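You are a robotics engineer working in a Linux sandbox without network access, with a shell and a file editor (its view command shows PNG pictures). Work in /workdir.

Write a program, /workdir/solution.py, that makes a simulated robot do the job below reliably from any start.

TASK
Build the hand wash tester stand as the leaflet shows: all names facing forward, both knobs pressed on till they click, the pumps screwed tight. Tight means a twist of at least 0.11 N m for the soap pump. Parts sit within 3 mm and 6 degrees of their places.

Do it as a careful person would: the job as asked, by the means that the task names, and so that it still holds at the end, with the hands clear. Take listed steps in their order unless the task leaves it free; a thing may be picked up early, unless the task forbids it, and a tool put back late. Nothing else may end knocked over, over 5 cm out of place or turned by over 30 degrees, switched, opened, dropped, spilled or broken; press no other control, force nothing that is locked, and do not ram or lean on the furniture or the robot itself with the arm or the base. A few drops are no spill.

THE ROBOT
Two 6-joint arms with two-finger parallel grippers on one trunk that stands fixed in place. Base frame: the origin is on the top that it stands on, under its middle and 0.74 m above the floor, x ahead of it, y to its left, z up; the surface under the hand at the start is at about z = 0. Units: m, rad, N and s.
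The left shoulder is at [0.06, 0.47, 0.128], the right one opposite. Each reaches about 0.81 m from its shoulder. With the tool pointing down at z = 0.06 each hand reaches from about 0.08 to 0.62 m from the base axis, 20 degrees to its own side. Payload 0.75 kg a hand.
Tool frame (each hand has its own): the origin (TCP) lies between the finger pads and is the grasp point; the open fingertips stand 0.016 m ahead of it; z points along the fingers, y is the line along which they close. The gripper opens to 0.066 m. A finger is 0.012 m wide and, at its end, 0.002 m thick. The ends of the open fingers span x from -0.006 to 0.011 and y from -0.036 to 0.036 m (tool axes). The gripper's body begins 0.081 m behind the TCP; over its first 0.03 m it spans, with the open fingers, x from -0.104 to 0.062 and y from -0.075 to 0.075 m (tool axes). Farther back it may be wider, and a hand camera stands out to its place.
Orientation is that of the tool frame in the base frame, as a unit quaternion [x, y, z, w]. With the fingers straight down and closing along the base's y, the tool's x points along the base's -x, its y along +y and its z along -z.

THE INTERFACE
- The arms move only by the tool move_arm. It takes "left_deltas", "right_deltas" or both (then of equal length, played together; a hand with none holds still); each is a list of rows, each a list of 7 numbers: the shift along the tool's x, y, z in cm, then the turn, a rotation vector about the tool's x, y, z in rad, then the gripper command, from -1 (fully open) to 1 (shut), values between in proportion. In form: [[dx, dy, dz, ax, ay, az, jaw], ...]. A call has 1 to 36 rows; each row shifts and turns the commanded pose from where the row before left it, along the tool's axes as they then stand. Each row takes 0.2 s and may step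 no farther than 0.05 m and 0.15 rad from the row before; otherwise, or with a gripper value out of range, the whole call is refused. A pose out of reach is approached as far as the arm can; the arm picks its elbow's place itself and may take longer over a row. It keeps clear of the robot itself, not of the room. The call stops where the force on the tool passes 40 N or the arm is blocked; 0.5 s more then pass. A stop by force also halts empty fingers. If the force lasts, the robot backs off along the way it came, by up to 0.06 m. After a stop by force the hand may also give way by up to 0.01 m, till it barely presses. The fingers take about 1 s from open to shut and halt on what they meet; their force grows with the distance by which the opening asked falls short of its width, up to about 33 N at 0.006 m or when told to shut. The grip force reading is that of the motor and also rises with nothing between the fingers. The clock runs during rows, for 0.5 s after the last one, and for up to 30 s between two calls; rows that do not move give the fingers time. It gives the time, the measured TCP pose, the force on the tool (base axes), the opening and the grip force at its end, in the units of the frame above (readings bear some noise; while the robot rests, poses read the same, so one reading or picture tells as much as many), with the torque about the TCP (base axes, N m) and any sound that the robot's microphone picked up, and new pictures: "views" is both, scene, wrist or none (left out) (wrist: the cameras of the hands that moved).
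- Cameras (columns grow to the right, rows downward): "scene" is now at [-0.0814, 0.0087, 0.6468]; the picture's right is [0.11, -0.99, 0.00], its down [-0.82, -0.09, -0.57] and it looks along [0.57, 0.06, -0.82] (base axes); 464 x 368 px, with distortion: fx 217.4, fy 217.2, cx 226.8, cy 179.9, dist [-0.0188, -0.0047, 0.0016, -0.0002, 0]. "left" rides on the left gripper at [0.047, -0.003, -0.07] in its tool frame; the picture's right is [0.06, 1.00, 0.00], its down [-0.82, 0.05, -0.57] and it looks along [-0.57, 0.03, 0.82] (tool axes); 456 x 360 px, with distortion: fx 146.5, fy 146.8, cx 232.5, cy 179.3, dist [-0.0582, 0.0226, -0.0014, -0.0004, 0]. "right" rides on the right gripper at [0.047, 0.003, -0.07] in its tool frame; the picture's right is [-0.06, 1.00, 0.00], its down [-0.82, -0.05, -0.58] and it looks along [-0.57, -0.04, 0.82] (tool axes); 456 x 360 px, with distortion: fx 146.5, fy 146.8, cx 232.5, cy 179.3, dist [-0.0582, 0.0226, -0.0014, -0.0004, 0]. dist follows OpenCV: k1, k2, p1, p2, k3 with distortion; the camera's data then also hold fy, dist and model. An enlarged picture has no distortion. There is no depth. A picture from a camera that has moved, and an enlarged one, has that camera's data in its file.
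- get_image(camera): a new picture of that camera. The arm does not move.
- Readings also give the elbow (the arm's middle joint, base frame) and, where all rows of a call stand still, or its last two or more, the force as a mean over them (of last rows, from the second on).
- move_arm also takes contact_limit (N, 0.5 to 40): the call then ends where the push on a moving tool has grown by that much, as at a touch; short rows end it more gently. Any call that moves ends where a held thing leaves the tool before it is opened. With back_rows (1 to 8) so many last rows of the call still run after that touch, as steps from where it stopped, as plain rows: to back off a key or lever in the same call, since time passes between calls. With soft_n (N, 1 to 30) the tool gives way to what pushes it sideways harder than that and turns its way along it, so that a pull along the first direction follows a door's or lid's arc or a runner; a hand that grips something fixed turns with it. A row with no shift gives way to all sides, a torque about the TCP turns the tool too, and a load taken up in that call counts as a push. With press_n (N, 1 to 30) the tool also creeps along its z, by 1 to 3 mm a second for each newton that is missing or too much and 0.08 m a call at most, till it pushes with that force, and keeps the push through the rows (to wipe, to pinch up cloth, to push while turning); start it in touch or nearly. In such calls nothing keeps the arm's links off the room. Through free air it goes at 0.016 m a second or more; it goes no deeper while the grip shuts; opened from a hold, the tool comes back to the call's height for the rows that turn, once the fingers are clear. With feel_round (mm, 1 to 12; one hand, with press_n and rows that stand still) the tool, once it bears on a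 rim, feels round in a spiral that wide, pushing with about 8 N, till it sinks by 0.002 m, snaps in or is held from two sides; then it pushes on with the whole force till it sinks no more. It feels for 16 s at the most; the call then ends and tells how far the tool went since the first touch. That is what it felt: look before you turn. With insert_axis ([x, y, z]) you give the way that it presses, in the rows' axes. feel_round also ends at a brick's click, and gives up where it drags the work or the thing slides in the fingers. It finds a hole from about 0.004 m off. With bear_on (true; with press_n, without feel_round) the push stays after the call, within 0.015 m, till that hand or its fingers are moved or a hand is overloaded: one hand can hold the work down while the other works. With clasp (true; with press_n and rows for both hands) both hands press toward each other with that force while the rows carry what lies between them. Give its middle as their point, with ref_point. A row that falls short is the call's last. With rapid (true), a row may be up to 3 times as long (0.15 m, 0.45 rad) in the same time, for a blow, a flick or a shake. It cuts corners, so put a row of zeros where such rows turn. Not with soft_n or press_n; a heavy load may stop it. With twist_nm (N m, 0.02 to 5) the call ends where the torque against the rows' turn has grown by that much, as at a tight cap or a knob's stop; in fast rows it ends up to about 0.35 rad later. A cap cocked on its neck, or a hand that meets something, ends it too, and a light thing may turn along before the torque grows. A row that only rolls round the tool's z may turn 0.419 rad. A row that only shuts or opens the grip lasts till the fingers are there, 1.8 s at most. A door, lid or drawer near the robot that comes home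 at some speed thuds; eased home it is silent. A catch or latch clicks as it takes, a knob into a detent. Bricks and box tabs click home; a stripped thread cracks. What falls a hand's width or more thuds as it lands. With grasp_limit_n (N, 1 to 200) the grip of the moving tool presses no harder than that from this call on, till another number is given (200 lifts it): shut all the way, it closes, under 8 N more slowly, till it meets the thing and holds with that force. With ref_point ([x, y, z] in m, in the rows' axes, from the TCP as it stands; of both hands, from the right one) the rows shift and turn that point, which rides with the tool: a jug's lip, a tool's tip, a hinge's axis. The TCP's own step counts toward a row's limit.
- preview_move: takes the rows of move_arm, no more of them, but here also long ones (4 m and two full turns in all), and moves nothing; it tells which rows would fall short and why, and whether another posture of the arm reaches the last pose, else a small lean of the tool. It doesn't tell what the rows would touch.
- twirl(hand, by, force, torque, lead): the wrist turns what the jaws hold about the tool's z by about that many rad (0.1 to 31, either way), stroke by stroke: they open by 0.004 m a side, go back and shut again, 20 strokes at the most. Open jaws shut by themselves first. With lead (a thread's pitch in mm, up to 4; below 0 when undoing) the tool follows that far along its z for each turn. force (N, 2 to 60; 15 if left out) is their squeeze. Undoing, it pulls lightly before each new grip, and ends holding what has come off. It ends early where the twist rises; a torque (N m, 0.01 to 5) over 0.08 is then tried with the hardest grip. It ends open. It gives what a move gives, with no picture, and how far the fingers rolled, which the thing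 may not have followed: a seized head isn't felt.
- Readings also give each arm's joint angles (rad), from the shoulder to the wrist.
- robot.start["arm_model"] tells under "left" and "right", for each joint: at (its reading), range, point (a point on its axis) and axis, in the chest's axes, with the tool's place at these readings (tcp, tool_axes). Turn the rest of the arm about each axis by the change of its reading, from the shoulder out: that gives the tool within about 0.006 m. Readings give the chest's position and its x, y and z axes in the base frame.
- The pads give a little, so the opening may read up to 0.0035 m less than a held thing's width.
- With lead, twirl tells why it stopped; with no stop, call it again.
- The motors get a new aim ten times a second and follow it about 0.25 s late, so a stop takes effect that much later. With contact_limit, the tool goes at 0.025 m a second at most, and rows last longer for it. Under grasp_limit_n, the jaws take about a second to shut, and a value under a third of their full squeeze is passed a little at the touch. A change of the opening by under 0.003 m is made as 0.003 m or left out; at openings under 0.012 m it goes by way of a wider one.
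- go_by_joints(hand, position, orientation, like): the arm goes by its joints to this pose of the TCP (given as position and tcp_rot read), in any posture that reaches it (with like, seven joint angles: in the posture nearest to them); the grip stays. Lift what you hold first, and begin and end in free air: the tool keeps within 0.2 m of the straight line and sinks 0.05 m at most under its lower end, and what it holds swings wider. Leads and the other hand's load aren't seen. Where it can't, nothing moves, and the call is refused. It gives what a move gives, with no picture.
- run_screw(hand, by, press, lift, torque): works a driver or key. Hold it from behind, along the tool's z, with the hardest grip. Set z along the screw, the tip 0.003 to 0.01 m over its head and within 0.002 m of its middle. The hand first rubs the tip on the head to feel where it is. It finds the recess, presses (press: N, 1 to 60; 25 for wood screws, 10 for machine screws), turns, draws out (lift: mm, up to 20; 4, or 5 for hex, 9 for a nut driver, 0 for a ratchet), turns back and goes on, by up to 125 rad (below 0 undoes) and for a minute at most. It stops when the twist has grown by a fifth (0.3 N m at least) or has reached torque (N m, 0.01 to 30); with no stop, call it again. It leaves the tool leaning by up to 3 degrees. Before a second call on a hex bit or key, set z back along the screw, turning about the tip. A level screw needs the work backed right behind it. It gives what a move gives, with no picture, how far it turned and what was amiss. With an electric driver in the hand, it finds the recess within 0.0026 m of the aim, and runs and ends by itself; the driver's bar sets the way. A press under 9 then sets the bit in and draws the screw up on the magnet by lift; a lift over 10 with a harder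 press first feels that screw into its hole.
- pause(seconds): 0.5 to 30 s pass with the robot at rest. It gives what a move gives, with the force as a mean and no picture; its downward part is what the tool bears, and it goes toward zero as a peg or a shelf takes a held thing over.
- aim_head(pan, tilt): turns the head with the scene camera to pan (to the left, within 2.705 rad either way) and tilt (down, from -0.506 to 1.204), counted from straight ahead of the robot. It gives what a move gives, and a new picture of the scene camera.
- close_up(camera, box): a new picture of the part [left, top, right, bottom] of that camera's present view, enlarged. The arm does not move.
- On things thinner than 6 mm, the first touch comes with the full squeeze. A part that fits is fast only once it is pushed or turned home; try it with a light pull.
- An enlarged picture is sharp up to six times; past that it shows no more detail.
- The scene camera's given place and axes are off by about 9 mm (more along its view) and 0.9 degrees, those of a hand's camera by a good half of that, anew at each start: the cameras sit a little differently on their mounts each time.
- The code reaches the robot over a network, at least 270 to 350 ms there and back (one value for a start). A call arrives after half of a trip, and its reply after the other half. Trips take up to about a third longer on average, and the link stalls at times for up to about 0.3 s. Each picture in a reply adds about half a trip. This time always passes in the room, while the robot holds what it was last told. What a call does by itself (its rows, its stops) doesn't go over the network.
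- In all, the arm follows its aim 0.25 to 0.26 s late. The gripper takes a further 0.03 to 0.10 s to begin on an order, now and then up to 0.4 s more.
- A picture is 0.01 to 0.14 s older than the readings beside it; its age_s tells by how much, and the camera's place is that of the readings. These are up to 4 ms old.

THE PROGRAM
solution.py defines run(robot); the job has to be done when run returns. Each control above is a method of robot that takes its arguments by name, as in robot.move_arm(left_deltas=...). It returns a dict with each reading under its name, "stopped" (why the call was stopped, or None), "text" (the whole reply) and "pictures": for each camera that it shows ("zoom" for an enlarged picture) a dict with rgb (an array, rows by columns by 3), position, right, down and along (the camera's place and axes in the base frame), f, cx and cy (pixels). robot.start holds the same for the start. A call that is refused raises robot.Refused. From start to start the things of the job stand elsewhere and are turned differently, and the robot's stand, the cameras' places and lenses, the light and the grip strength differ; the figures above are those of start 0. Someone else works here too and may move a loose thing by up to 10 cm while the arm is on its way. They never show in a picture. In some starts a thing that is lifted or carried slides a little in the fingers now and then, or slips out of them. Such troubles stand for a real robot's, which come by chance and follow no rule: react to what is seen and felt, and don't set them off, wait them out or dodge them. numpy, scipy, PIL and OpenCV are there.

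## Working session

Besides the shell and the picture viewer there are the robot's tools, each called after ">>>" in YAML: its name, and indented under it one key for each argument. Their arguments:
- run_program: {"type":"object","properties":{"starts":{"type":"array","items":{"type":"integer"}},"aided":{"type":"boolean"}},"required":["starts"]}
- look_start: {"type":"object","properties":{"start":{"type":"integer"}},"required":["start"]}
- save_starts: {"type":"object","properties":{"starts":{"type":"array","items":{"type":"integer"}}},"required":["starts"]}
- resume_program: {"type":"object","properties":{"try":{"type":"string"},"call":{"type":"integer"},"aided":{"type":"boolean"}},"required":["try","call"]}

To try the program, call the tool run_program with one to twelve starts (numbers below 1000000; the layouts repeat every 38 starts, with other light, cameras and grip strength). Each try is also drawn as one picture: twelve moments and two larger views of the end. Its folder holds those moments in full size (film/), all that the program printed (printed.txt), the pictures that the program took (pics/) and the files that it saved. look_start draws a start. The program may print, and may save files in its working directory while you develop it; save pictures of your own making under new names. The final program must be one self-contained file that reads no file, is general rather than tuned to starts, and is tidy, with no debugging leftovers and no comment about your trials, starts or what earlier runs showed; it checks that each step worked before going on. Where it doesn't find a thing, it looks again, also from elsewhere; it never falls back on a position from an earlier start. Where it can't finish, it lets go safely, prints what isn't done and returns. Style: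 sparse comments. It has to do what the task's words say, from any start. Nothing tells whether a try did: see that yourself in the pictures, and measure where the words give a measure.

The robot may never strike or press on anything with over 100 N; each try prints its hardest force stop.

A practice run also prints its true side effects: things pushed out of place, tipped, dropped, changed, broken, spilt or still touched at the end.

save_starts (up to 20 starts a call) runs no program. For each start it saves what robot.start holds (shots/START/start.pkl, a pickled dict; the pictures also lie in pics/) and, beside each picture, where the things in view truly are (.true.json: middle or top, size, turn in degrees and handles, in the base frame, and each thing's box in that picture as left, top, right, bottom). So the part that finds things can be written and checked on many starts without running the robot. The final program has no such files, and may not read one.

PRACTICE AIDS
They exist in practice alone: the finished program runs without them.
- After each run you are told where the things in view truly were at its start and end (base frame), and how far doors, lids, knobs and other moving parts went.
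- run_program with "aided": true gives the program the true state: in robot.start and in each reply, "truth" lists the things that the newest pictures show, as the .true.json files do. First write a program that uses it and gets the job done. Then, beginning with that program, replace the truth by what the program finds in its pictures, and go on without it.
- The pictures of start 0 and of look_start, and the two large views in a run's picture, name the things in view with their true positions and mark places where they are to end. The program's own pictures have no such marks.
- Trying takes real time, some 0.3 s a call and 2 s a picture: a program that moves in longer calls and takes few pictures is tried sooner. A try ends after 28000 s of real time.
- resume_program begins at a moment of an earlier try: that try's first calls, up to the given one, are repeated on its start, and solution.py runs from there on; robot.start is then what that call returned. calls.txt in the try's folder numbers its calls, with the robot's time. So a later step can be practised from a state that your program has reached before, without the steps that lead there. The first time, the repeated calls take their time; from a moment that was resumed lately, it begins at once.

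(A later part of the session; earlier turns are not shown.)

```bash
cd /workdir && cat src/70_plan.py
```

```text
# ---------------------------------------------------------------- choosing grasps

WIDE, NARROW = 0.014, 0.008  # how much wider than a thing the fingers open
PAST_NOZZLE = 0.024  # a pump that is let go may swing round, and its nozzle must not catch on a finger


def way_out(kind, pose):
    """The lift that frees a thing from where it rests."""
    return pose[:3, 2] * kind.hover if pose[2, 2] > 0.9 else 0.04 * Z


def usable(thing, grasps):
    """The grasps in which the hand touches the thing with its pads alone."""
    solids, good = [(solid, np.eye(4)) for solid in thing.shape.solids], np.zeros(len(grasps), bool)
    for width in np.unique(thing.kind.widths[thing.kind.widths < OPEN]):
        chosen = thing.kind.width(grasps) == width
        hands = inv(grasps[chosen]) @ shift(np.outer([0, -0.01, -0.025], Z))[:, None]
        good[chosen] = clearance(place_balls(hands, hand_balls(width + 0.004)), solids, 0.002, floor=False).min(0) > 0
    return grasps[good]


def merits(room, arm, thing, poses, grasps, slack=NARROW):
    """How good each grasp is for taking or leaving the thing at each pose; -inf where it can't be done."""
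    kind = thing.kind
    grace = (len(grasps) == 1) + min(thing.failures / 4, 1.5)  # for a grasp that is chosen already, or hard to find
    least_gap, least_leeway = 0.001 - 0.002 * grace, 0.06 - 0.05 * min(grace, 1.2)
    tools = poses[:, None] @ inv(grasps)
    merit = np.full(tools.shape[:2], -np.inf)
    level = np.abs(tools[..., 2, 1]) < (0.2 if kind.sides and not thing.crooked else 0.55)
    for width in np.unique(kind.widths):
        chosen = level & (tools[..., 2, 2] < -0.1) & (kind.width(grasps) == width)
        if not chosen.any():
            continue
        _, first, copies = np.unique(tools[chosen].round(4).reshape(-1, 16) + 0.0, True, True, axis=0)
        tool, lift = tools[chosen][first], way_out(kind, poses[0])
        q = arm.solve(np.array([tool @ shift(-f * kind.standoff * Z) for f in (0, 0.25, 0.55, 1)]
                               + [shift(f * lift) @ tool for f in (0.5, 1)]))
        leeway = np.minimum(arm.leeway(q).min(0), 0.9 - np.abs(q - q[0]).max((0, 2)))
        gap, reached = np.full(len(tool), -1.0), leeway > least_leeway
        if reached.any():
            balls = arm.balls(q[:, reached], width + slack) * [1, 1, 1, 1.15]
            gap[reached] = clearance(balls, room.obstacles(thing), 0.012).min(0)
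        worth = (np.log(np.maximum(gap, 3e-4) / 0.012) + 0.5 * np.log(np.clip(leeway, 1e-3, 0.35) / 0.35)
                 - 0.7 * between(tool[:, :3, 2], -Z) ** 2 - 3 * np.abs(tool[:, 2, 1]) - 0.1 * np.abs(q[0, :, 3])
                 - 0.3 * (tool @ arm.mount)[:, 2, 2] - 0.5 * (width < 0.015) + 1000 * np.minimum(gap, 0))
        merit[chosen] = np.where(gap > least_gap, worth, -np.inf)[copies.ravel()]
    hold = kind.hold(grasps)
    held = (grasps @ shift(kind.holds[hold]))[:, :3, 3]
    if kind is PUMP:  # its tube should be in view
        merit -= 4 * np.maximum(0.7 - between(grasps[:, :3, 2], arm.mount[:3, 3] - held), 0)
    return merit - 300 * (held[:, 2] - kind.depth) - 2.5 * (hold > 0)


def widest(room, arm, thing, pose, grasp, most):
    """The most slack that the fingers have room for in a grasp, or 0."""
    return max((slack for slack in np.linspace(NARROW, most, 4)
                if merits(room, arm, thing, pose[None], grasp[None], slack) > -np.inf), default=0)


def best_carry(room, thing, takes, poses):
    """For each pose the best way to bring the thing there: (merit, arm, grasp)."""
    best = [(-np.inf, None, None)] * len(poses)
    for arm, (grasps, taking) in takes.items():
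        if len(grasps):
            total = merits(room, arm, thing, poses, grasps) + taking
            best = [max(old, (row.max(), arm, grasps[row.argmax()]), key=lambda way: way[0])
                    for old, row in zip(best, total)]
    return best


def feasible(room, thing, poses):
    """For each arm the grasps that work at any of the poses, and their merits. Failures shuffle their order."""
    grasps, ways, rng = usable(thing, thing.kind.grasps), {}, np.random.default_rng(thing.failures)
    for arm in room.arms:
        merit = merits(room, arm, thing, poses, grasps).max(0) + rng.normal(0, 0.2 * max(thing.failures - 1, 0), len(grasps))
        ways[arm] = grasps[merit > -np.inf], merit[merit > -np.inf]
    return ways


def firm(kind, ways):
    """Only the grasps that serve to put a thing in its place."""
    return {arm: [column[(kind.hold(way[0]) == 0) & (np.abs(way[0][:, 1, 2]) < 0.7)] for column in way]
            for arm, way in ways.items()}


def free_spots(room, thing):
    """Places to set a thing down, those first that both arms reach well."""
    points, radius = table_grid(0.02), min(thing.kind.radius, 0.055)
    balls = np.append(points + 0.02 * Z, np.full((len(points), 1), 0.7 * radius if thing.kind is BOTTLE else radius), 1)
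    gaps = clearance(balls[:, None], room.obstacles(thing), floor=False)
    reach = np.max([norm(points - arm.shoulder, axis=1) for arm in room.arms], 0)
    spots = []
    for k in np.argsort(np.maximum(reach, 0.55) - 3 * gaps):
        if gaps[k] > 0.015 and points[k, 0] > 0.09 and all(norm(points[k] - other) > 0.05 for other in spots):
            spots.append(points[k])
    return spots[:20]


def staging_poses(room, thing, spot, rest):
    poses = shift(spot) @ spin(Z, circle(12)) @ rest
    free = clearance(place_balls(poses, thing.kind.balls), room.obstacles(thing), floor=False) > 0.004
    return poses[free & (carry(rest, thing.shape.corners)[:, 2].min() > -0.004)]


def plan_detour(room, thing, takes, goals):
    """Where to set a thing down so that it can be taken anew and brought to its place: (arm, grasp, pose)."""
    kind, spots, options = thing.kind, free_spots(room, thing), []
    toppled = kind is BOTTLE and thing.rest[2, 2] < 0.9
    if toppled and spots:  # it has to stand up first
        goals = shift(spots[0]) @ spin(Z, circle(12))
    wants = firm(kind, feasible(room, thing, goals))
    rests = kind.rests[:1 if kind in (BOTTLE, PUMP) and not toppled else 2]
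    rests = {tuple((rest @ face)[2, :3].round(3)): kind.resting(rest @ face) for rest in rests for face in kind.faces}
    for spot in spots:
        for rest in rests.values():
            poses = staging_poses(room, thing, spot, rest)
            there = best_carry(room, thing, takes, poses) if len(poses) else []
            if any(arm for _, arm, _ in there):
                upright = (10 if toppled else 2) * rest[2, :3] @ goals[0, 2, :3]
                options += [(merit + max(onward[0], -30) + upright, arm, grasp, pose) for (merit, arm, grasp), onward, pose
                            in zip(there, best_carry(room, thing, wants, poses), poses) if arm]
        if sum(option[0] > -7 for option in options) > 8:
            break
    if not options:
        if thing.pose is not None and thing.failures % 3 == 2:  # it may not lie the way it seemed to
            thing.lose(thing.middle)
        raise Failed(f"no hand can move the {thing.name}")
    note("detour", max(o[0] for o in options), len(options))
    return max(options, key=lambda option: option[0])[1:]


def free_seats(room, thing):
    """The poses on the base that the thing may end in."""
    kind = thing.kind
    if kind.sides:
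        return thing.seat @ (kind.faces if kind is BAR else inv(kind.faces[[np.argmax(thing.evidence)]]))
    taken = [other.seat[0, 3] for other in room.all(kind) if other.placed]
    xs = [x for x in (POST_X if kind is KNOB else POCKET_X) if not np.isclose(x * MM, taken).any()]
    height = THREAD_TOP if kind is PUMP else BAR_Z + BAR_THICKNESS
    return np.concatenate([seat(x, ROW_Y, height) @ spin(Z, circle(24)) for x in xs])


def plan(room, thing, takes, direct=True):
    """The next carry: (arm, grasp, seat, None), or (arm, grasp, None, a pose on the table) if it needs a new grasp."""
    seats = free_seats(room, thing)
    goals = room.base.pose @ seats
    carries = best_carry(room, thing, firm(thing.kind, takes), goals)
    ways = [(merit + 15 * norm(goal[:3, 3] - arm.shoulder) * (thing.kind is PUMP), arm, grasp, seat, None)
            for (merit, arm, grasp), goal, seat in zip(carries, goals, seats) if arm]
    if ways and direct and thing.front_known:
        return max(ways, key=lambda way: way[0])[1:]
    arm, grasp, pose = plan_detour(room, thing, takes, goals)
    return arm, grasp, None, pose
```

```bash
cd /workdir && cat src/80_handling.py
```

```text
# ---------------------------------------------------------------- taking and placing

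def refit(room, thing, view, pose, spreads, axes=np.eye(3)):
    """Fits a thing that most likely is at `pose`. The farther off a fit lies, the better it has to be."""
    kind, pivot = thing.kind, carry(pose, thing.kind.holds[0])

    def sight(spread, tone):
        return Sight(view, kind.shape, tone, Guess(pose, spread, pivot, axes), screens=room.screens(thing))

    def unmoved(tone):
        result = sight(np.minimum(spreads[0], (1, 1, 1, 0.3, 0.3, 0.3)), tone)
        fit([result], (1.5, 1, 0.8))
        return result

    still = unmoved(thing.tone)
    if still.coloured and 0.3 < still.share < 0.8:  # in deep shade its edges show no colour
        still = max(still, unmoved("metal"), key=lambda option: option.share)
    old_edges = still.pixels(np.vstack([still.points, kind.shape.ridges]))
    for spread, tries in zip(spreads, (1,) if still.share > 0.8 else (16,) if still.share > 0.42 else (16, 150)):
        moved = fit_from_many(sight(spread, thing.tone), tries)
        change = offset(pose, moved.thing.pose, pivot) / np.repeat([0.004, 8 * DEG], 3)
        margin = 0.45 if kind is KNOB else min(0.12 + 0.04 * change @ change, 0.3)
        new_edges = np.sum(norm(moved.pixels(moved.points)[moved.good, None] - old_edges, axis=2).min(1) > 2.5)
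        support = new_edges if kind is TILE else moved.count
        needed = still.outline.sum() / 2 if kind is PUMP else 0  # seen end on, a pump would fit any circle
        if moved.share > max(still.share + margin, 0.6 if kind is PUMP else 0.68) and support > max(needed, 10):
            return moved
    return still


def check_hold(arm):
    if arm.opening < arm.held.kind.width(arm.grasp) - 0.008:
        thing, arm.held = arm.held, None
        thing.lose(arm.pose[:3, 3])
        raise Failed(f"the {thing.name} slipped out of the fingers")


def see_held(room, arm, view):
    """Updates how the held thing sits in the fingers. Returns what it hides."""
    check_hold(arm)
    thing, spreads = arm.held, [(4, 0.6, 4, 1.5, 8, 1.5), (7, 0.6, 7, 1.5, 22, 1.5)]
    sight = refit(room, thing, view, view.tool @ arm.grasp, spreads, view.tool[:3, :3])
    note("held", thing.name, sight.share, sight.count, offset(arm.grasp, inv(view.tool) @ sight.thing.pose, carry(arm.grasp, thing.kind.holds[0])) / U6, show=[sight])
    thing.quality = sight.share
    if sight.share > 0.55:
        arm.grasp = inv(view.tool) @ sight.thing.pose
    return [(solid, view.tool @ arm.grasp) for solid in thing.shape.solids]


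def reach_in(arm, tool, opening, distance):
    """Moves the fingers along their own line to a pose."""
    near = tool @ shift(-0.008 * Z)
    arm.jaw = opening
    arm.glide(tool @ shift(-distance * Z), near, step=0.008, dwell=2, contact_limit=18)
    arm.learn(near)
    arm.glide(tool, start=near, step=0.003)
    note("at grasp", offset(tool, arm.pose, tool[:3, 3]) / U6)


def take(room, arm, thing, grasp):
    kind, width = thing.kind, thing.kind.width(grasp)
    arm.jaw = OPEN
    visit(room, arm, thing.pose @ inv(grasp) @ shift(-kind.standoff * Z))
    if not measure(room, thing, arm.shoot(thing.corners, 25), 6):
        raise Lost(thing)
    slack = widest(room, arm, thing, thing.pose, grasp, WIDE)
    if not slack or not len(usable(thing, grasp[None])):
        raise Failed(f"the {thing.name} needs another grasp")
    tool = thing.pose @ inv(grasp)
    reach_in(arm, tool, width + slack, 0.85 * kind.standoff)
    arm.grip(0, grasp_limit_n=200)
    note("gripped", thing.name, arm.opening * 1000, arm.reading("gripper_force"))
    if not -0.005 < arm.opening - width < 0.003:
        raise Failed(f"the fingers missed the {thing.name}")
    slid = carry(inv(arm.pose) @ thing.pose - grasp, kind.holds[kind.hold(grasp)])
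    arm.held, arm.grasp, arm.origin = thing, shift(slid * [1, 0, 1]) @ grasp, shift(way_out(kind, thing.pose)) @ tool
    thing.pose, thing.crooked, thing.tumbled = None, False, False
    arm.glide(arm.origin, step=0.008)
    see_held(room, arm, arm.shoot())


def let_go(arm, distance, slack=0):
    thing, arm.held = arm.held, None
    if thing:
        thing.pose = arm.pose @ arm.grasp
    arm.grip(arm.opening + max(slack, NARROW) + MM)
    arm.glide(arm.pose @ shift(-distance * Z), step=0.01)


def look_at_stand(room, arm):
    view = arm.shoot()
    if not see_base(room, view, see_held(room, arm, view) if arm.held else ()):
        raise Lost(room.base)


def check_seat(room, arm, thing):
    """Looks closely whether a thing sits in its place."""
    sight = refit(room, thing, arm.shoot(thing.corners, 15), thing.pose, [(2, 2, 4, 5, 5, 3), (3, 3, 6, 12, 12, 5)])
    error = offset(thing.pose, sight.thing.pose, thing.middle)
    note("seated", thing.name, sight.share, sight.cover, error / U6, show=[sight])
    if sight.count < 0.5 * (sight.outline.sum() - 15):
        raise Lost(thing)
    if norm(error[:2]) > 0.004 or error[2] > 0.0028 or norm(error[3:]) > 5.5 * DEG:
        thing.pose, thing.placed, thing.done, thing.crooked = sight.thing.pose, False, False, True
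        raise Failed(f"the {thing.name} sits badly")


def inspect(room, base):
    """A last look at the tiles, which nothing locks in their slots."""
    target, front = (base.pose @ seat(0, SLOT_Y, BASE_TOP))[:3, 3], unit(Z - base.pose[:3, 1])
    arm, pose = best_viewpoint(room, target, (0.2, 0.27), lambda eyes: 3 * unit(eyes - target) @ front, base.failures)
    arm.jaw = OPEN
    visit(room, arm, pose)
    if not see_base(room, arm.shoot(base.corners)):
        raise Lost(base)
    for tile in room.all(TILE):
        check_seat(room, arm, tile)
    base.done = True


def push_till_click(arm, clicks):
    """Pushes straight down, harder and harder, till more than so many clicks have been heard."""
    start = arm.pose
    with suppress(Failed):
        for force in (7, 12, 17, 22, 26, 30, 33, 34):
            if arm.link.clicks == clicks and (start - arm.pose)[2, 3] < 0.01:
                arm.lean(force * Z)
                note("lean", arm.reading("contact_force"), (arm.pose - start)[:3, 3] / MM)
    arm.take_over()
    return arm.link.clicks > clicks


def feel_in(arm, place, start, width):
    """Lowers the held thing from just over its place and feels it in. True if it gets there."""
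    kind, home = arm.held.kind, place @ inv(arm.grasp)

    def miss():
        return offset(home, arm.pose, place[:3, 3])

    inward = 0.001 * unit((arm.shoulder - home[:3, 3]) * [1, 1, 0])  # a push sends the soft arm outward
    arm.glide(*[shift(inward + (kind.entry + h) * Z) @ home for h in (0.007, -0.006)], start=start, step=0.003)
    note("before", miss() / U6)
    on_rim = miss()[2] > kind.entry - 0.004
    if on_rim:
        arm.press(10, feel_round=width)
    cocked = on_rim and kind is PUMP and miss()[2] > 0.0005
    if cocked:
        note("cocked", miss() / U6)
        arm.glide(home, step=0.002)
    if cocked or not on_rim or kind.sides and miss()[2] > 0.003:
        arm.press(10, 2 * DEG * bool(kind.sides) * np.sin(np.arange(1, 13) * np.pi / 3), arm.pose[2, :3])
    note("felt", miss() / U6, arm.opening * 1000)
    check_hold(arm)
    above, beside = (0.003, 0.011) if kind is PUMP else (0.0055, 0.0075)
    return miss()[2] < above and norm(miss()[:2]) < beside


def insert(room, arm, seat):
    """Lines the held thing up over its seat by the hand's camera and puts it in."""
    thing, kind, clicks = arm.held, arm.held.kind, room.link.clicks

    def tool_at(height):
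        return room.base.pose @ seat @ shift(height * Z) @ inv(arm.grasp)

    def look():
        """Returns how far beside its seat the thing points."""
        look_at_stand(room, arm)
        change = np.abs(offset(planned, tool_at(0), planned[:3, 3]))
        if thing.quality < 0.38 or np.any(change > np.repeat([0.01, 6 * DEG], 3)):
            raise Failed(f"the {thing.name} has slid in the fingers")
        return norm(offset(tool_at(0), arm.pose, carry(room.base.pose @ seat, kind.shape.corners[:, 2].min() * Z))[:2])

    def go_to(*heights):
        arm.glide(*map(tool_at, heights), step=0.006, dwell=2)
        arm.learn(tool_at(heights[-1]))

    planned = tool_at(0)
    visit(room, arm, tool_at(kind.hover))
    for attempt in range(3):
        for _ in range(4):
            if look() < 0.0035 or kind is not PUMP:  # a pump's tube enters from up here
                break
            go_to(kind.hover + 0.008, kind.hover)
        top = tool_at(kind.entry + 0.012)
        go_to(0.95 * kind.hover, kind.entry + 0.012)
        if look() < 0.009 and (arm.pose - top)[2, 3] < 0.011 and feel_in(arm, room.base.pose @ seat, top, 6 + attempt):
            thing.done = kind is KNOB and push_till_click(arm, clicks)
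            thing.seat, thing.placed = seat, True
            slack = widest(room, arm, thing, room.base.pose @ seat, arm.grasp, PAST_NOZZLE) if kind is PUMP else 0
            let_go(arm, kind.standoff, slack)
            arm.grip(OPEN)
            room.put_base(room.base.pose)
            if kind.sides:
                look_at_stand(room, arm)
                check_seat(room, arm, thing)
            return
        arm.glide(shift(0.6 * kind.entry * Z) @ arm.pose, tool_at(kind.hover), step=0.006)
    if kind is KNOB and thing.dropped:  # upside down it looks much the same
        arm.grasp = arm.grasp @ shift(2 * kind.middle) @ spin(Y, np.pi)
    raise Failed(f"the {thing.name} won't go in")


def set_down(room, arm, pose):
    thing, kind = arm.held, arm.held.kind
    visit(room, arm, shift(0.035 * Z) @ pose @ inv(arm.grasp))
    see_held(room, arm, arm.shoot())
    near = shift(0.008 * Z) @ pose @ inv(arm.grasp)
    arm.glide(near, step=0.006, dwell=2)
    arm.learn(near)
    arm.glide(shift(-0.0095 * Z) @ near, start=near, step=0.003)
    let_go(arm, kind.standoff)
    arm.grip(OPEN)
    thing.pose, thing.rest = pose, kind.resting(pose)
    if not measure(room, thing, arm.shoot(thing.corners, 25), 5):
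        raise Lost(thing)


def bring(room, thing):
    """Moves a thing to its seat, or else to a place from where that can be done."""
    fresh = not room.bearer
    if fresh:
        if thing.pose is None:
            raise Failed(f"the {thing.name} is nowhere to be seen")
        read_faces(room, thing)
        thing.pose = thing.pose @ turn_to_front(thing)
        arm, grasp, _, _ = plan(room, thing, feasible(room, thing, thing.pose[None]))
        note("take", thing.name, arm.name, thing.middle, (thing.pose @ inv(grasp))[:3, 2])
        take(room, arm, thing, grasp)
    arm = room.bearer
    arm.grasp = arm.grasp @ turn_to_front(thing)  # the look before the grasp may have shown more
    _, _, seat, pose = plan(room, thing, {arm: (arm.grasp[None], np.zeros(1))}, fresh or thing.failures % 2)
    if seat is None:
        note("stage", pose[:3, 3])
        thing.detours += 1
        set_down(room, arm, pose)
    else:
        note("insert", seat[0, 3], (room.base.pose @ seat @ inv(arm.grasp))[:3, 2])
        insert(room, arm, seat)


def check_name(room, thing):
    """Reads once more, on the stand, which way a name faces."""
    thing.evidence = np.where(thing.kind.faces[:, 2, 2] > 0, 0.3 * thing.evidence, -10)
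    measure(room, thing, room.head.shoot(thing.corners, 4), 1)
    note("name", thing.name, thing.evidence)
    thing.evidence = np.minimum(thing.evidence, thing.evidence[0] + 0.9)  # only a close look can prove it wrong
    read_faces(room, thing)
    note("name after", thing.name, thing.evidence)
    room.put_base(room.base.pose)
    if thing.evidence.max() > thing.evidence[0] + 1:
        thing.placed, thing.crooked = False, True
        raise Failed(f"the name on the {thing.name} doesn't face forward")
    thing.done = True


def from_above(room, arm, thing, height, angles, opening):
    """Upright poses of the pads' middle over a thing on the stand, and their joint angles; only the free ones."""
    tools = shift(thing.pose[:3, 3] + height * Z) @ spin(Z, angles) @ spin(Y, np.pi) @ shift(-PADS)
    q = arm.solve(tools)
    free = (arm.leeway(q - arm.zero) > 0.02) & (clearance(arm.balls(q, opening), room.obstacles(thing)) > 0)
    return tools[free], q[free]


def nearest_arm(room, thing, height, opening):
    for arm in sorted(room.arms, key=lambda arm: norm(arm.shoulder - thing.middle)):
        if len(from_above(room, arm, thing, height, circle(12), opening)[0]):
            return arm
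    raise Failed(f"no hand reaches over the {thing.name}")


def press_home(room, knob):
    """Pushes a knob that hasn't clicked with the fingertips."""
    arm, clicks = nearest_arm(room, knob, 0.034, 0.006), room.link.clicks
    tools, q = from_above(room, arm, knob, 0.034, circle(12), 0.006)
    tool, before, arm.jaw = tools[np.argmin(np.abs(q[:, 5]))], knob.middle, 0.006
    visit(room, arm, shift(0.05 * Z) @ tool)
    look_at_stand(room, arm)
    reach_in(arm, shift(knob.middle - before) @ tool, 0.006, 0.04)
    knob.done = push_till_click(arm, clicks)
    arm.glide(shift(0.05 * Z) @ tool)
    if not knob.done:
        knob.placed, knob.crooked = not knob.failures % 2, True
        raise Failed("the knob didn't click")
```

```bash
cd /workdir && cat src/90_job.py
```

```text
# ---------------------------------------------------------------- the job

def get_ready(room):
    room.park()
    room.head.wide = View(room.link.call("aim_head", pan=0, tilt=1.0)["pictures"]["scene"])
    find_base(room)
    if not calibrate(room, room.base):
        raise Failed("the hands' pictures of the base don't agree")
    find_leaflet(room)
    room.ready = True


def count_knobs(room):
    """After a pop either knob may be loose, till as many clicks stand as there are knobs on."""
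    knobs = [knob for knob in room.all(KNOB) if knob.placed]
    if room.link.clicks != sum(knob.done for knob in knobs):
        for knob in knobs:
            knob.done = room.link.clicks >= len(knobs)


def next_thing(room):
    """In the leaflet's order; within a step, far places first, and things that gave trouble last."""
    for kind in PARTS + (BASE,):
        things = [thing for thing in room.all(kind) if not thing.done]
        if things:
            def rank(thing):
                far = carry(room.base.pose, thing.seat[:3, 3])[1] if kind.name_zone and room.base.pose is not None else 0
                return thing.failures + thing.detours - 7 * (thing.placed or thing.lost_at is not None), far
            return room.bearer.held if room.bearer else min(things, key=rank)


def work_on(room, thing):
    if room.bearer:
        check_base(room)
        see_held(room, room.bearer, room.bearer.shoot())
    else:
        refresh(room, thing)
    checkpoint(room)  # note(
    if thing is room.base:
        inspect(room, thing)
    elif not thing.placed:
        bring(room, thing)
    elif thing.kind is BAR:
        thing.done = True
    else:
        {KNOB: press_home, PUMP: screw}.get(thing.kind, check_name)(room, thing)


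def recover(room):
    """Frees the hands after a failed step. A thing that is still held stays in the hand."""
    for arm in room.arms:
        arm.bias = np.zeros(6)
        with suppress(Failed):
            arm.take_over()
            if arm.held:
                arm.grip(0)
                check_hold(arm)
        for _ in range(4 if arm.held else 2):
            with suppress(Failed):
                if arm.pose[2, 3] < 0.2:
                    if not arm.held and arm.jaw < arm.opening - 0.002:
                        arm.grip(arm.opening + (PAST_NOZZLE if on_collar(arm) else NARROW))
                    arm.glide(shift(0.025 * Z) @ arm.pose if arm.held else arm.pose @ shift(-0.03 * Z))


def leave(room):
    """Puts down what is still held and takes the hands away."""
    arm = room.bearer
    if arm:
        with suppress(Failed):
            visit(room, arm, arm.origin)
            arm.glide(shift(-way_out(arm.held.kind, arm.origin @ arm.grasp)) @ arm.origin, step=0.005, contact_limit=18)
        with suppress(Failed):
            let_go(arm, 0.06)
    for arm in room.arms:
        with suppress(Failed):
            room.park(arm)


def carry_out(room):
    while thing := next_thing(room) if room.ready else room.base:
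        if max(thing.failures + thing.detours, room.base.failures) > 14:
            return
        try:
            work_on(room, thing) if room.ready else get_ready(room)
        except (Failed, ValueError, cv2.error) as failure:  # a fit breaks down on a picture that shows too little
            print(f"{thing.name}: {failure}")
            note("FAILED", thing.name, str(failure))
            thing.failures += 1
            recover(room)
        count_knobs(room)


def run(robot):
    room = Room(robot)
    for arm in room.arms:
        arm.take_over()
    carry_out(room)
    leave(room)
    undone = [thing.name for thing in room.things if thing.kind in PARTS and not thing.done]
    print("The stand is built." if room.base.done else "Not done: " + ", ".join(undone + ["the last check"]))
    finale(room)  # note(
```

```bash
cd /workdir && cat src/00_head.py src/10_shapes.py
```

```text
"""Builds the hand wash tester stand in the leaflet's order: bottles, tiles, bar, knobs, pumps.

Things are found by fitting their shapes to the edges in the pictures. The arms are first calibrated against the
base; then each part is taken, lined up by the hand's camera, felt into its place and checked.
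"""
import itertools
from contextlib import suppress
from copy import copy
from functools import cached_property, lru_cache

import cv2
import numpy as np
from scipy import ndimage
from scipy.optimize import least_squares
from scipy.spatial import ConvexHull
from scipy.spatial.transform import Rotation

MM = 0.001
DEG = np.pi / 180
X, Y, Z = np.eye(3)
norm = np.linalg.norm
inv = np.linalg.inv


class Failed(Exception):
    """A step did not work out."""


class Lost(Failed):
    def __init__(self, thing):
        super().__init__(f"the {thing.name} isn't where it was")
        thing.lose(thing.middle)


# ---------------------------------------------------------------- geometry

def turn(rotvec):
    return Rotation.from_rotvec(np.reshape(rotvec, (-1, 3))).as_matrix().reshape(np.shape(rotvec) + (3,))


def rotvec(R):
    return Rotation.from_matrix(R.reshape(-1, 3, 3)).as_rotvec().reshape(R.shape[:-1])


def frame(R=np.eye(3), p=(0, 0, 0)):
    R, p = np.asarray(R), np.asarray(p, float)
    M = np.zeros(np.broadcast_shapes(R.shape[:-2], p.shape[:-1]) + (4, 4))
    M[..., :3, :3], M[..., :3, 3], M[..., 3, 3] = R, p, 1
    return M


def shift(p):
    return frame(p=p)


def spin(axis, angle):
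    return frame(turn(np.multiply.outer(angle, axis)))


def carry(M, points):
    return np.asarray(points) @ np.swapaxes(M[..., :3, :3], -1, -2) + (
        M[..., None, :3, 3] if np.ndim(points) > 1 else M[..., :3, 3])


def nudge(M, twist, pivot):
    """M shifted by twist[:3] and turned by twist[3:] about a point, in the outer axes."""
    R = turn(twist[..., 3:])
    return frame(R, twist[..., :3] + pivot - R @ pivot) @ M


def offset(A, B, pivot):
    """The twist that nudges A to B."""
    D = B @ inv(A)
    return np.concatenate([carry(D, pivot) - pivot, rotvec(D[..., :3, :3])], -1)


def unit(v):
    return v / np.maximum(norm(v, axis=-1, keepdims=True), 1e-12)


def wrap(angle):
    return (angle + np.pi) % (2 * np.pi) - np.pi


def heading(v):
    return np.arctan2(v[..., 1], v[..., 0])


def between(a, b):
    return np.arccos(np.clip(np.sum(unit(a) * unit(b), -1), -1, 1))


def circle(n):
    return np.arange(n) * 2 * np.pi / n


def levelled(M):
    """The nearest pose that stands flat on the table."""
    return shift(M[:3, 3] * [1, 1, 0]) @ spin(Z, np.arctan2(M[1, 0] - M[0, 1], M[0, 0] + M[1, 1]))


# ---------------------------------------------------------------- shapes of the parts

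class Solid:
    """A convex body."""

    def __init__(self, corners):
        self.corners = np.asarray(corners, float)
        self.planes = np.unique(ConvexHull(self.corners).equations.round(6), axis=0)
        self.centre = self.corners.mean(0)
        self.radius = norm(self.corners - self.centre, axis=1).max()

    def gap(self, points):
        """About how far the points lie outside."""
        normals = self.planes[:, :3]
        heights = points @ normals.T + self.planes[:, 3]
        first = heights.max(1)
        second = (heights - first[:, None] * normals[heights.argmax(1)] @ normals.T).max(1)
        return np.where(first > 0, np.hypot(first, second), first)

    def hides(self, points, eye, grown=0.0):
        start = points @ self.planes[:, :3].T + self.planes[:, 3] - grown
        slope = (eye - points) @ self.planes[:, :3].T + 1e-12
        t = -start / slope
        return np.where(slope < 0, t, 0).max(1) < np.minimum(np.where(slope > 0, t, 1).min(1), 1)


def block(low, high):
    return Solid(list(itertools.product(*zip(low, high))))


class Shape:
    """Solids and sampled edges of a thing. Sizes are given in mm."""

    def __init__(self, step):
        self.step = step
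        self.solids = []
        self.points, self.along, self.face_a, self.face_b = (np.zeros((0, 3)) for _ in range(4))
        self.radius, self.hollow, self.owner = np.zeros(0), np.zeros(0, bool), np.zeros(0, int)

    def add(self, points, along, face_a, face_b, radius=0.0, hollow=False):
        n = len(points)
        self.points = np.vstack([self.points, points * MM])
        self.along = np.vstack([self.along, np.broadcast_to(along, (n, 3))])
        self.face_a = np.vstack([self.face_a, np.broadcast_to(face_a, (n, 3))])
        self.face_b = np.vstack([self.face_b, np.broadcast_to(face_b, (n, 3))])
        self.radius = np.append(self.radius, np.broadcast_to(radius * MM, n))
        self.hollow = np.append(self.hollow, np.broadcast_to(hollow, n))
        self.owner = np.append(self.owner, np.full(n, len(self.solids) - 1))

    def spread(self, length):
        n = max(3, round(length / self.step))
        return (np.arange(n) + 0.75) / (n + 0.5)

    def line(self, a, b, face_a, face_b, radius=0.0):
        self.add(a + np.outer(self.spread(norm(b - a)), b - a), unit(b - a), face_a, face_b, radius)

    def ring(self, centre, r, up, out=1, radius=0.0):
        n = max(12, round(2 * np.pi * r / self.step))
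        radial = spin(Z, circle(n))[:, :3, 0]
        self.add(centre + radial * (r - radius) - up * radius * Z, np.cross(Z, radial),
                 up * Z, out * radial, radius, out < 0)
        return self

    def box(self, low, high, radius=0.0):
        low, high = np.array(low, float), np.array(high, float)
        self.solids.append(block(low * MM, high * MM))
        mid, half = (low + high) / 2, (high - low) / 2 - radius
        for t, a, b in ((X, Y, Z), (Y, Z, X), (Z, X, Y)):
            for i, j in itertools.product((-1, 1), repeat=2):
                corner = mid + (i * a + j * b) * half
                self.line(corner - t * half, corner + t * half, i * a, j * b, radius)
        return self

    def drum(self, r, z0, z1, r1=None, at=(0, 0), rims=(-1, 1), sides=True, radius=0.0):
        r1 = r if r1 is None else r1
        radial = spin(Z, circle(12))[:, :3, 0]
        foot, top = np.array([*at, z0], float), np.array([*at, z1], float)
        self.solids.append(Solid(np.vstack([foot + radial * r, top + radial * r1]) * MM))
        for up in rims:
            self.ring(top if up > 0 else foot, r1 if up > 0 else r, up, radius=radius)
        s = self.spread(z1 - z0)
        for side in (-1, 1) if sides else ():
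            self.add(foot + np.outer(s, top - foot), side * Z, 0 * Z, 0 * Z, r + s * (r1 - r))
        return self

    def recess(self, centre, length, width):
        half = np.array([length, width, 0]) / 2
        for t, out in ((X, Y), (X, -Y), (Y, X), (Y, -X)):
            mid = centre + out * half
            self.line(mid - t * half, mid + t * half, Z, -Z - 0.01 * out)

    def join(self, other, pose):
        R = pose[:3, :3].T
        self.add(carry(pose, other.points) / MM, other.along @ R, other.face_a @ R, other.face_b @ R,
                 other.radius / MM, other.hollow)
        self.owner[-len(other.owner):] = other.owner + len(self.solids)
        self.solids += [Solid(carry(pose, solid.corners)) for solid in other.solids]
        return self

    @property
    def corners(self):
        return np.vstack([solid.corners for solid in self.solids])

    @property
    def ridges(self):
        return self.points + self.radius[:, None] * unit(self.face_a + self.face_b)

    def seen_from(self, eye):
        """Visible edge samples: indices, places, outward directions, and which lie on an outline."""
        sight = unit(eye - self.points)
        a, b = np.sum(sight * self.face_a, 1), np.sum(sight * self.face_b, 1)
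        ridge = self.face_a + self.face_b
        flank = ~ridge.any(1)
        out = unit(np.cross(self.along, sight))
        out[np.sum(out * ridge, 1) < 0] *= -1
        outline = np.where(flank, np.abs(np.sum(sight * self.along, 1)) < 0.97, (a > 0) != (b > 0))
        crease = (a > 0.25) & (b > 0.25)
        points = self.points + self.radius[:, None] * np.where(outline[:, None], out, unit(ridge))
        shown = outline & (~self.hollow | (a > 0)) | crease
        probe = points + 0.4 * MM * np.where(outline[:, None], out, sight)
        for k, solid in enumerate(self.solids):
            rest = np.flatnonzero(shown & (self.owner != k))
            shown[rest] &= ~solid.hides(probe[rest] + sight[rest] * MM, eye, -0.1 * MM)
            outline[rest] &= ~solid.hides(probe[rest], probe[rest] - sight[rest])
        index = np.flatnonzero(shown)
        return index, points[index], out[index], outline[index]


COLOURS = ("pink", "yellow", "green", "purple")
POCKET_X = (-90, -30, 30, 90)
POST_X = (-136, 136)
ROW_Y, SLOT_Y = 15.8, -35.1
BASE_TOP, POCKET_FLOOR, SLOT_FLOOR, BAR_Z, PIN_TOP, THREAD_TOP = 28, 8, 16, 78.5, 97, 97.7
SHOULDER, NECK_TOP, BAR_THICKNESS, REST_TOP, HOLDER_TOP = 70, 94, 7, 12, 73.5


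def base_shape():
    shape = Shape(5).box((-152, -50, 0), (152, 50, BASE_TOP))
    for x in POCKET_X:
        shape.recess(np.array([x, ROW_Y, BASE_TOP - 0.5]), 43.7, 43.7)
        shape.recess(np.array([x, SLOT_Y, BASE_TOP - 0.5]), 45.7, 13.7)
    for x in POST_X:
        shape.drum(6, BASE_TOP, BAR_Z, at=(x, ROW_Y), rims=(), sides=False)
        shape.drum(3, BAR_Z, PIN_TOP, at=(x, ROW_Y), rims=(), sides=False)
    return shape


def bottle_shape():
    shape = Shape(2.5).box((-21, -21, 0), (21, 21, SHOULDER), 2.7).drum(11, SHOULDER, 90.2, rims=(1,))
    return shape.drum(11, 90.2, NECK_TOP, 9.9, rims=(1,), sides=False).ring(NECK_TOP * Z, 9, 1, -1)


def tile_shape():
    return Shape(2).box((-22, -6, 0), (22, 6, 30), 1.5)


def bar_shape():
    shape = Shape(3).box((-150, -20, 0), (150, 20, BAR_THICKNESS))
    for x in POCKET_X + POST_X:
        shape.ring(np.array([x, 0, BAR_THICKNESS]), 12.3 if x in POCKET_X else 3.5, 1, -1)
    return shape


def rest_shape():
    shape = Shape(4).box((-53, -6, 0), (53, 6, 8))
    return shape.box((-65, -33, 0), (-53, 33, REST_TOP)).box((53, -33, 0), (65, 33, REST_TOP))


def knob_shape():
    top = Shape(4).drum(10, 15, 18, 7, rims=(1,), sides=False)  # few samples, as glare may wipe out this rim
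    return Shape(1.5).drum(10, 0, 15).join(top, np.eye(4))


@lru_cache(None)
def pump_shape(nozzle=None):
    """A pump from its collar's lower rim, with the nozzle turned by so many rad from the front."""
    shape = Shape(1.8).drum(15, 0, 17, radius=0.8).ring(0 * Z, 12, -1, -1)
    shape.drum(4.5, 17, 29, rims=()).drum(11, 29, 41.3, radius=2.4)
    shape.drum(5.5, -13, 0, rims=()).drum(2.2, -22, -13, 5.5, rims=())
    shape.join(Shape(4).drum(2, -62.5, -22, rims=()).drum(0.9, -66, -62.5, 2, rims=(-1,), sides=False), np.eye(4))
    if nozzle is not None:
        shape.join(Shape(1.5).box((-4, -26, 33.5), (4, -9, 40.5), 1.5), spin(Z, nozzle))
    return shape


def holder_shape():
    return Shape(4).box((-55.5, -55.5, 0), (55.5, 55.5, HOLDER_TOP))


def leaflet_shape():
    shape = Shape(8).join(Shape(8).box((0, -212.5, 0), (2, 212.5, 303)), spin(Y, 30.3 * DEG))
    shape.solids.append(Solid([(x, y, z) for y in (-0.2, 0.2) for x, z in ((0.01, 0), (0.15, 0.24), (0.23, 0))]))
    return shape


def finger_shape(side):
    """A finger, from its tip's inner face. Only the edges that the hand's camera sees are sampled."""
    shape, mirror, facing = Shape(2), np.array([1, side, 1]), unit(np.array([47, 0, -80.0]))
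    for a, b, out in (((9.05, -0.4, 15.9), (16.25, 15.5, -20), X + side * Y),
                      ((-1.2, -0.2, 15.9), (-15.7, 3.4, -30), -side * Y),
                      ((9.05, -0.1, 15.9), (-1.2, -0.2, 15.9), -side * Y)):
        shape.line(a * mirror, b * mirror, facing, 0.01 * out - facing)
    for sections in (((16, -1.2, 9, 0, 0.5), (-40, -19, 20.3, 4, 24.5)),
                     ((-38, -19, 20, 4, 24), (-52, -27, 30, 5, 29), (-76, -25, 25, 7, 29))):
        shape.solids.append(Solid([np.array([x, y, z]) * mirror * MM for z, x0, x1, y0, y1 in sections
                                   for x in (x0, x1) for y in (y0, y1)]))
    return shape


FINGERS = {side: finger_shape(side) for side in (-1, 1)}
```

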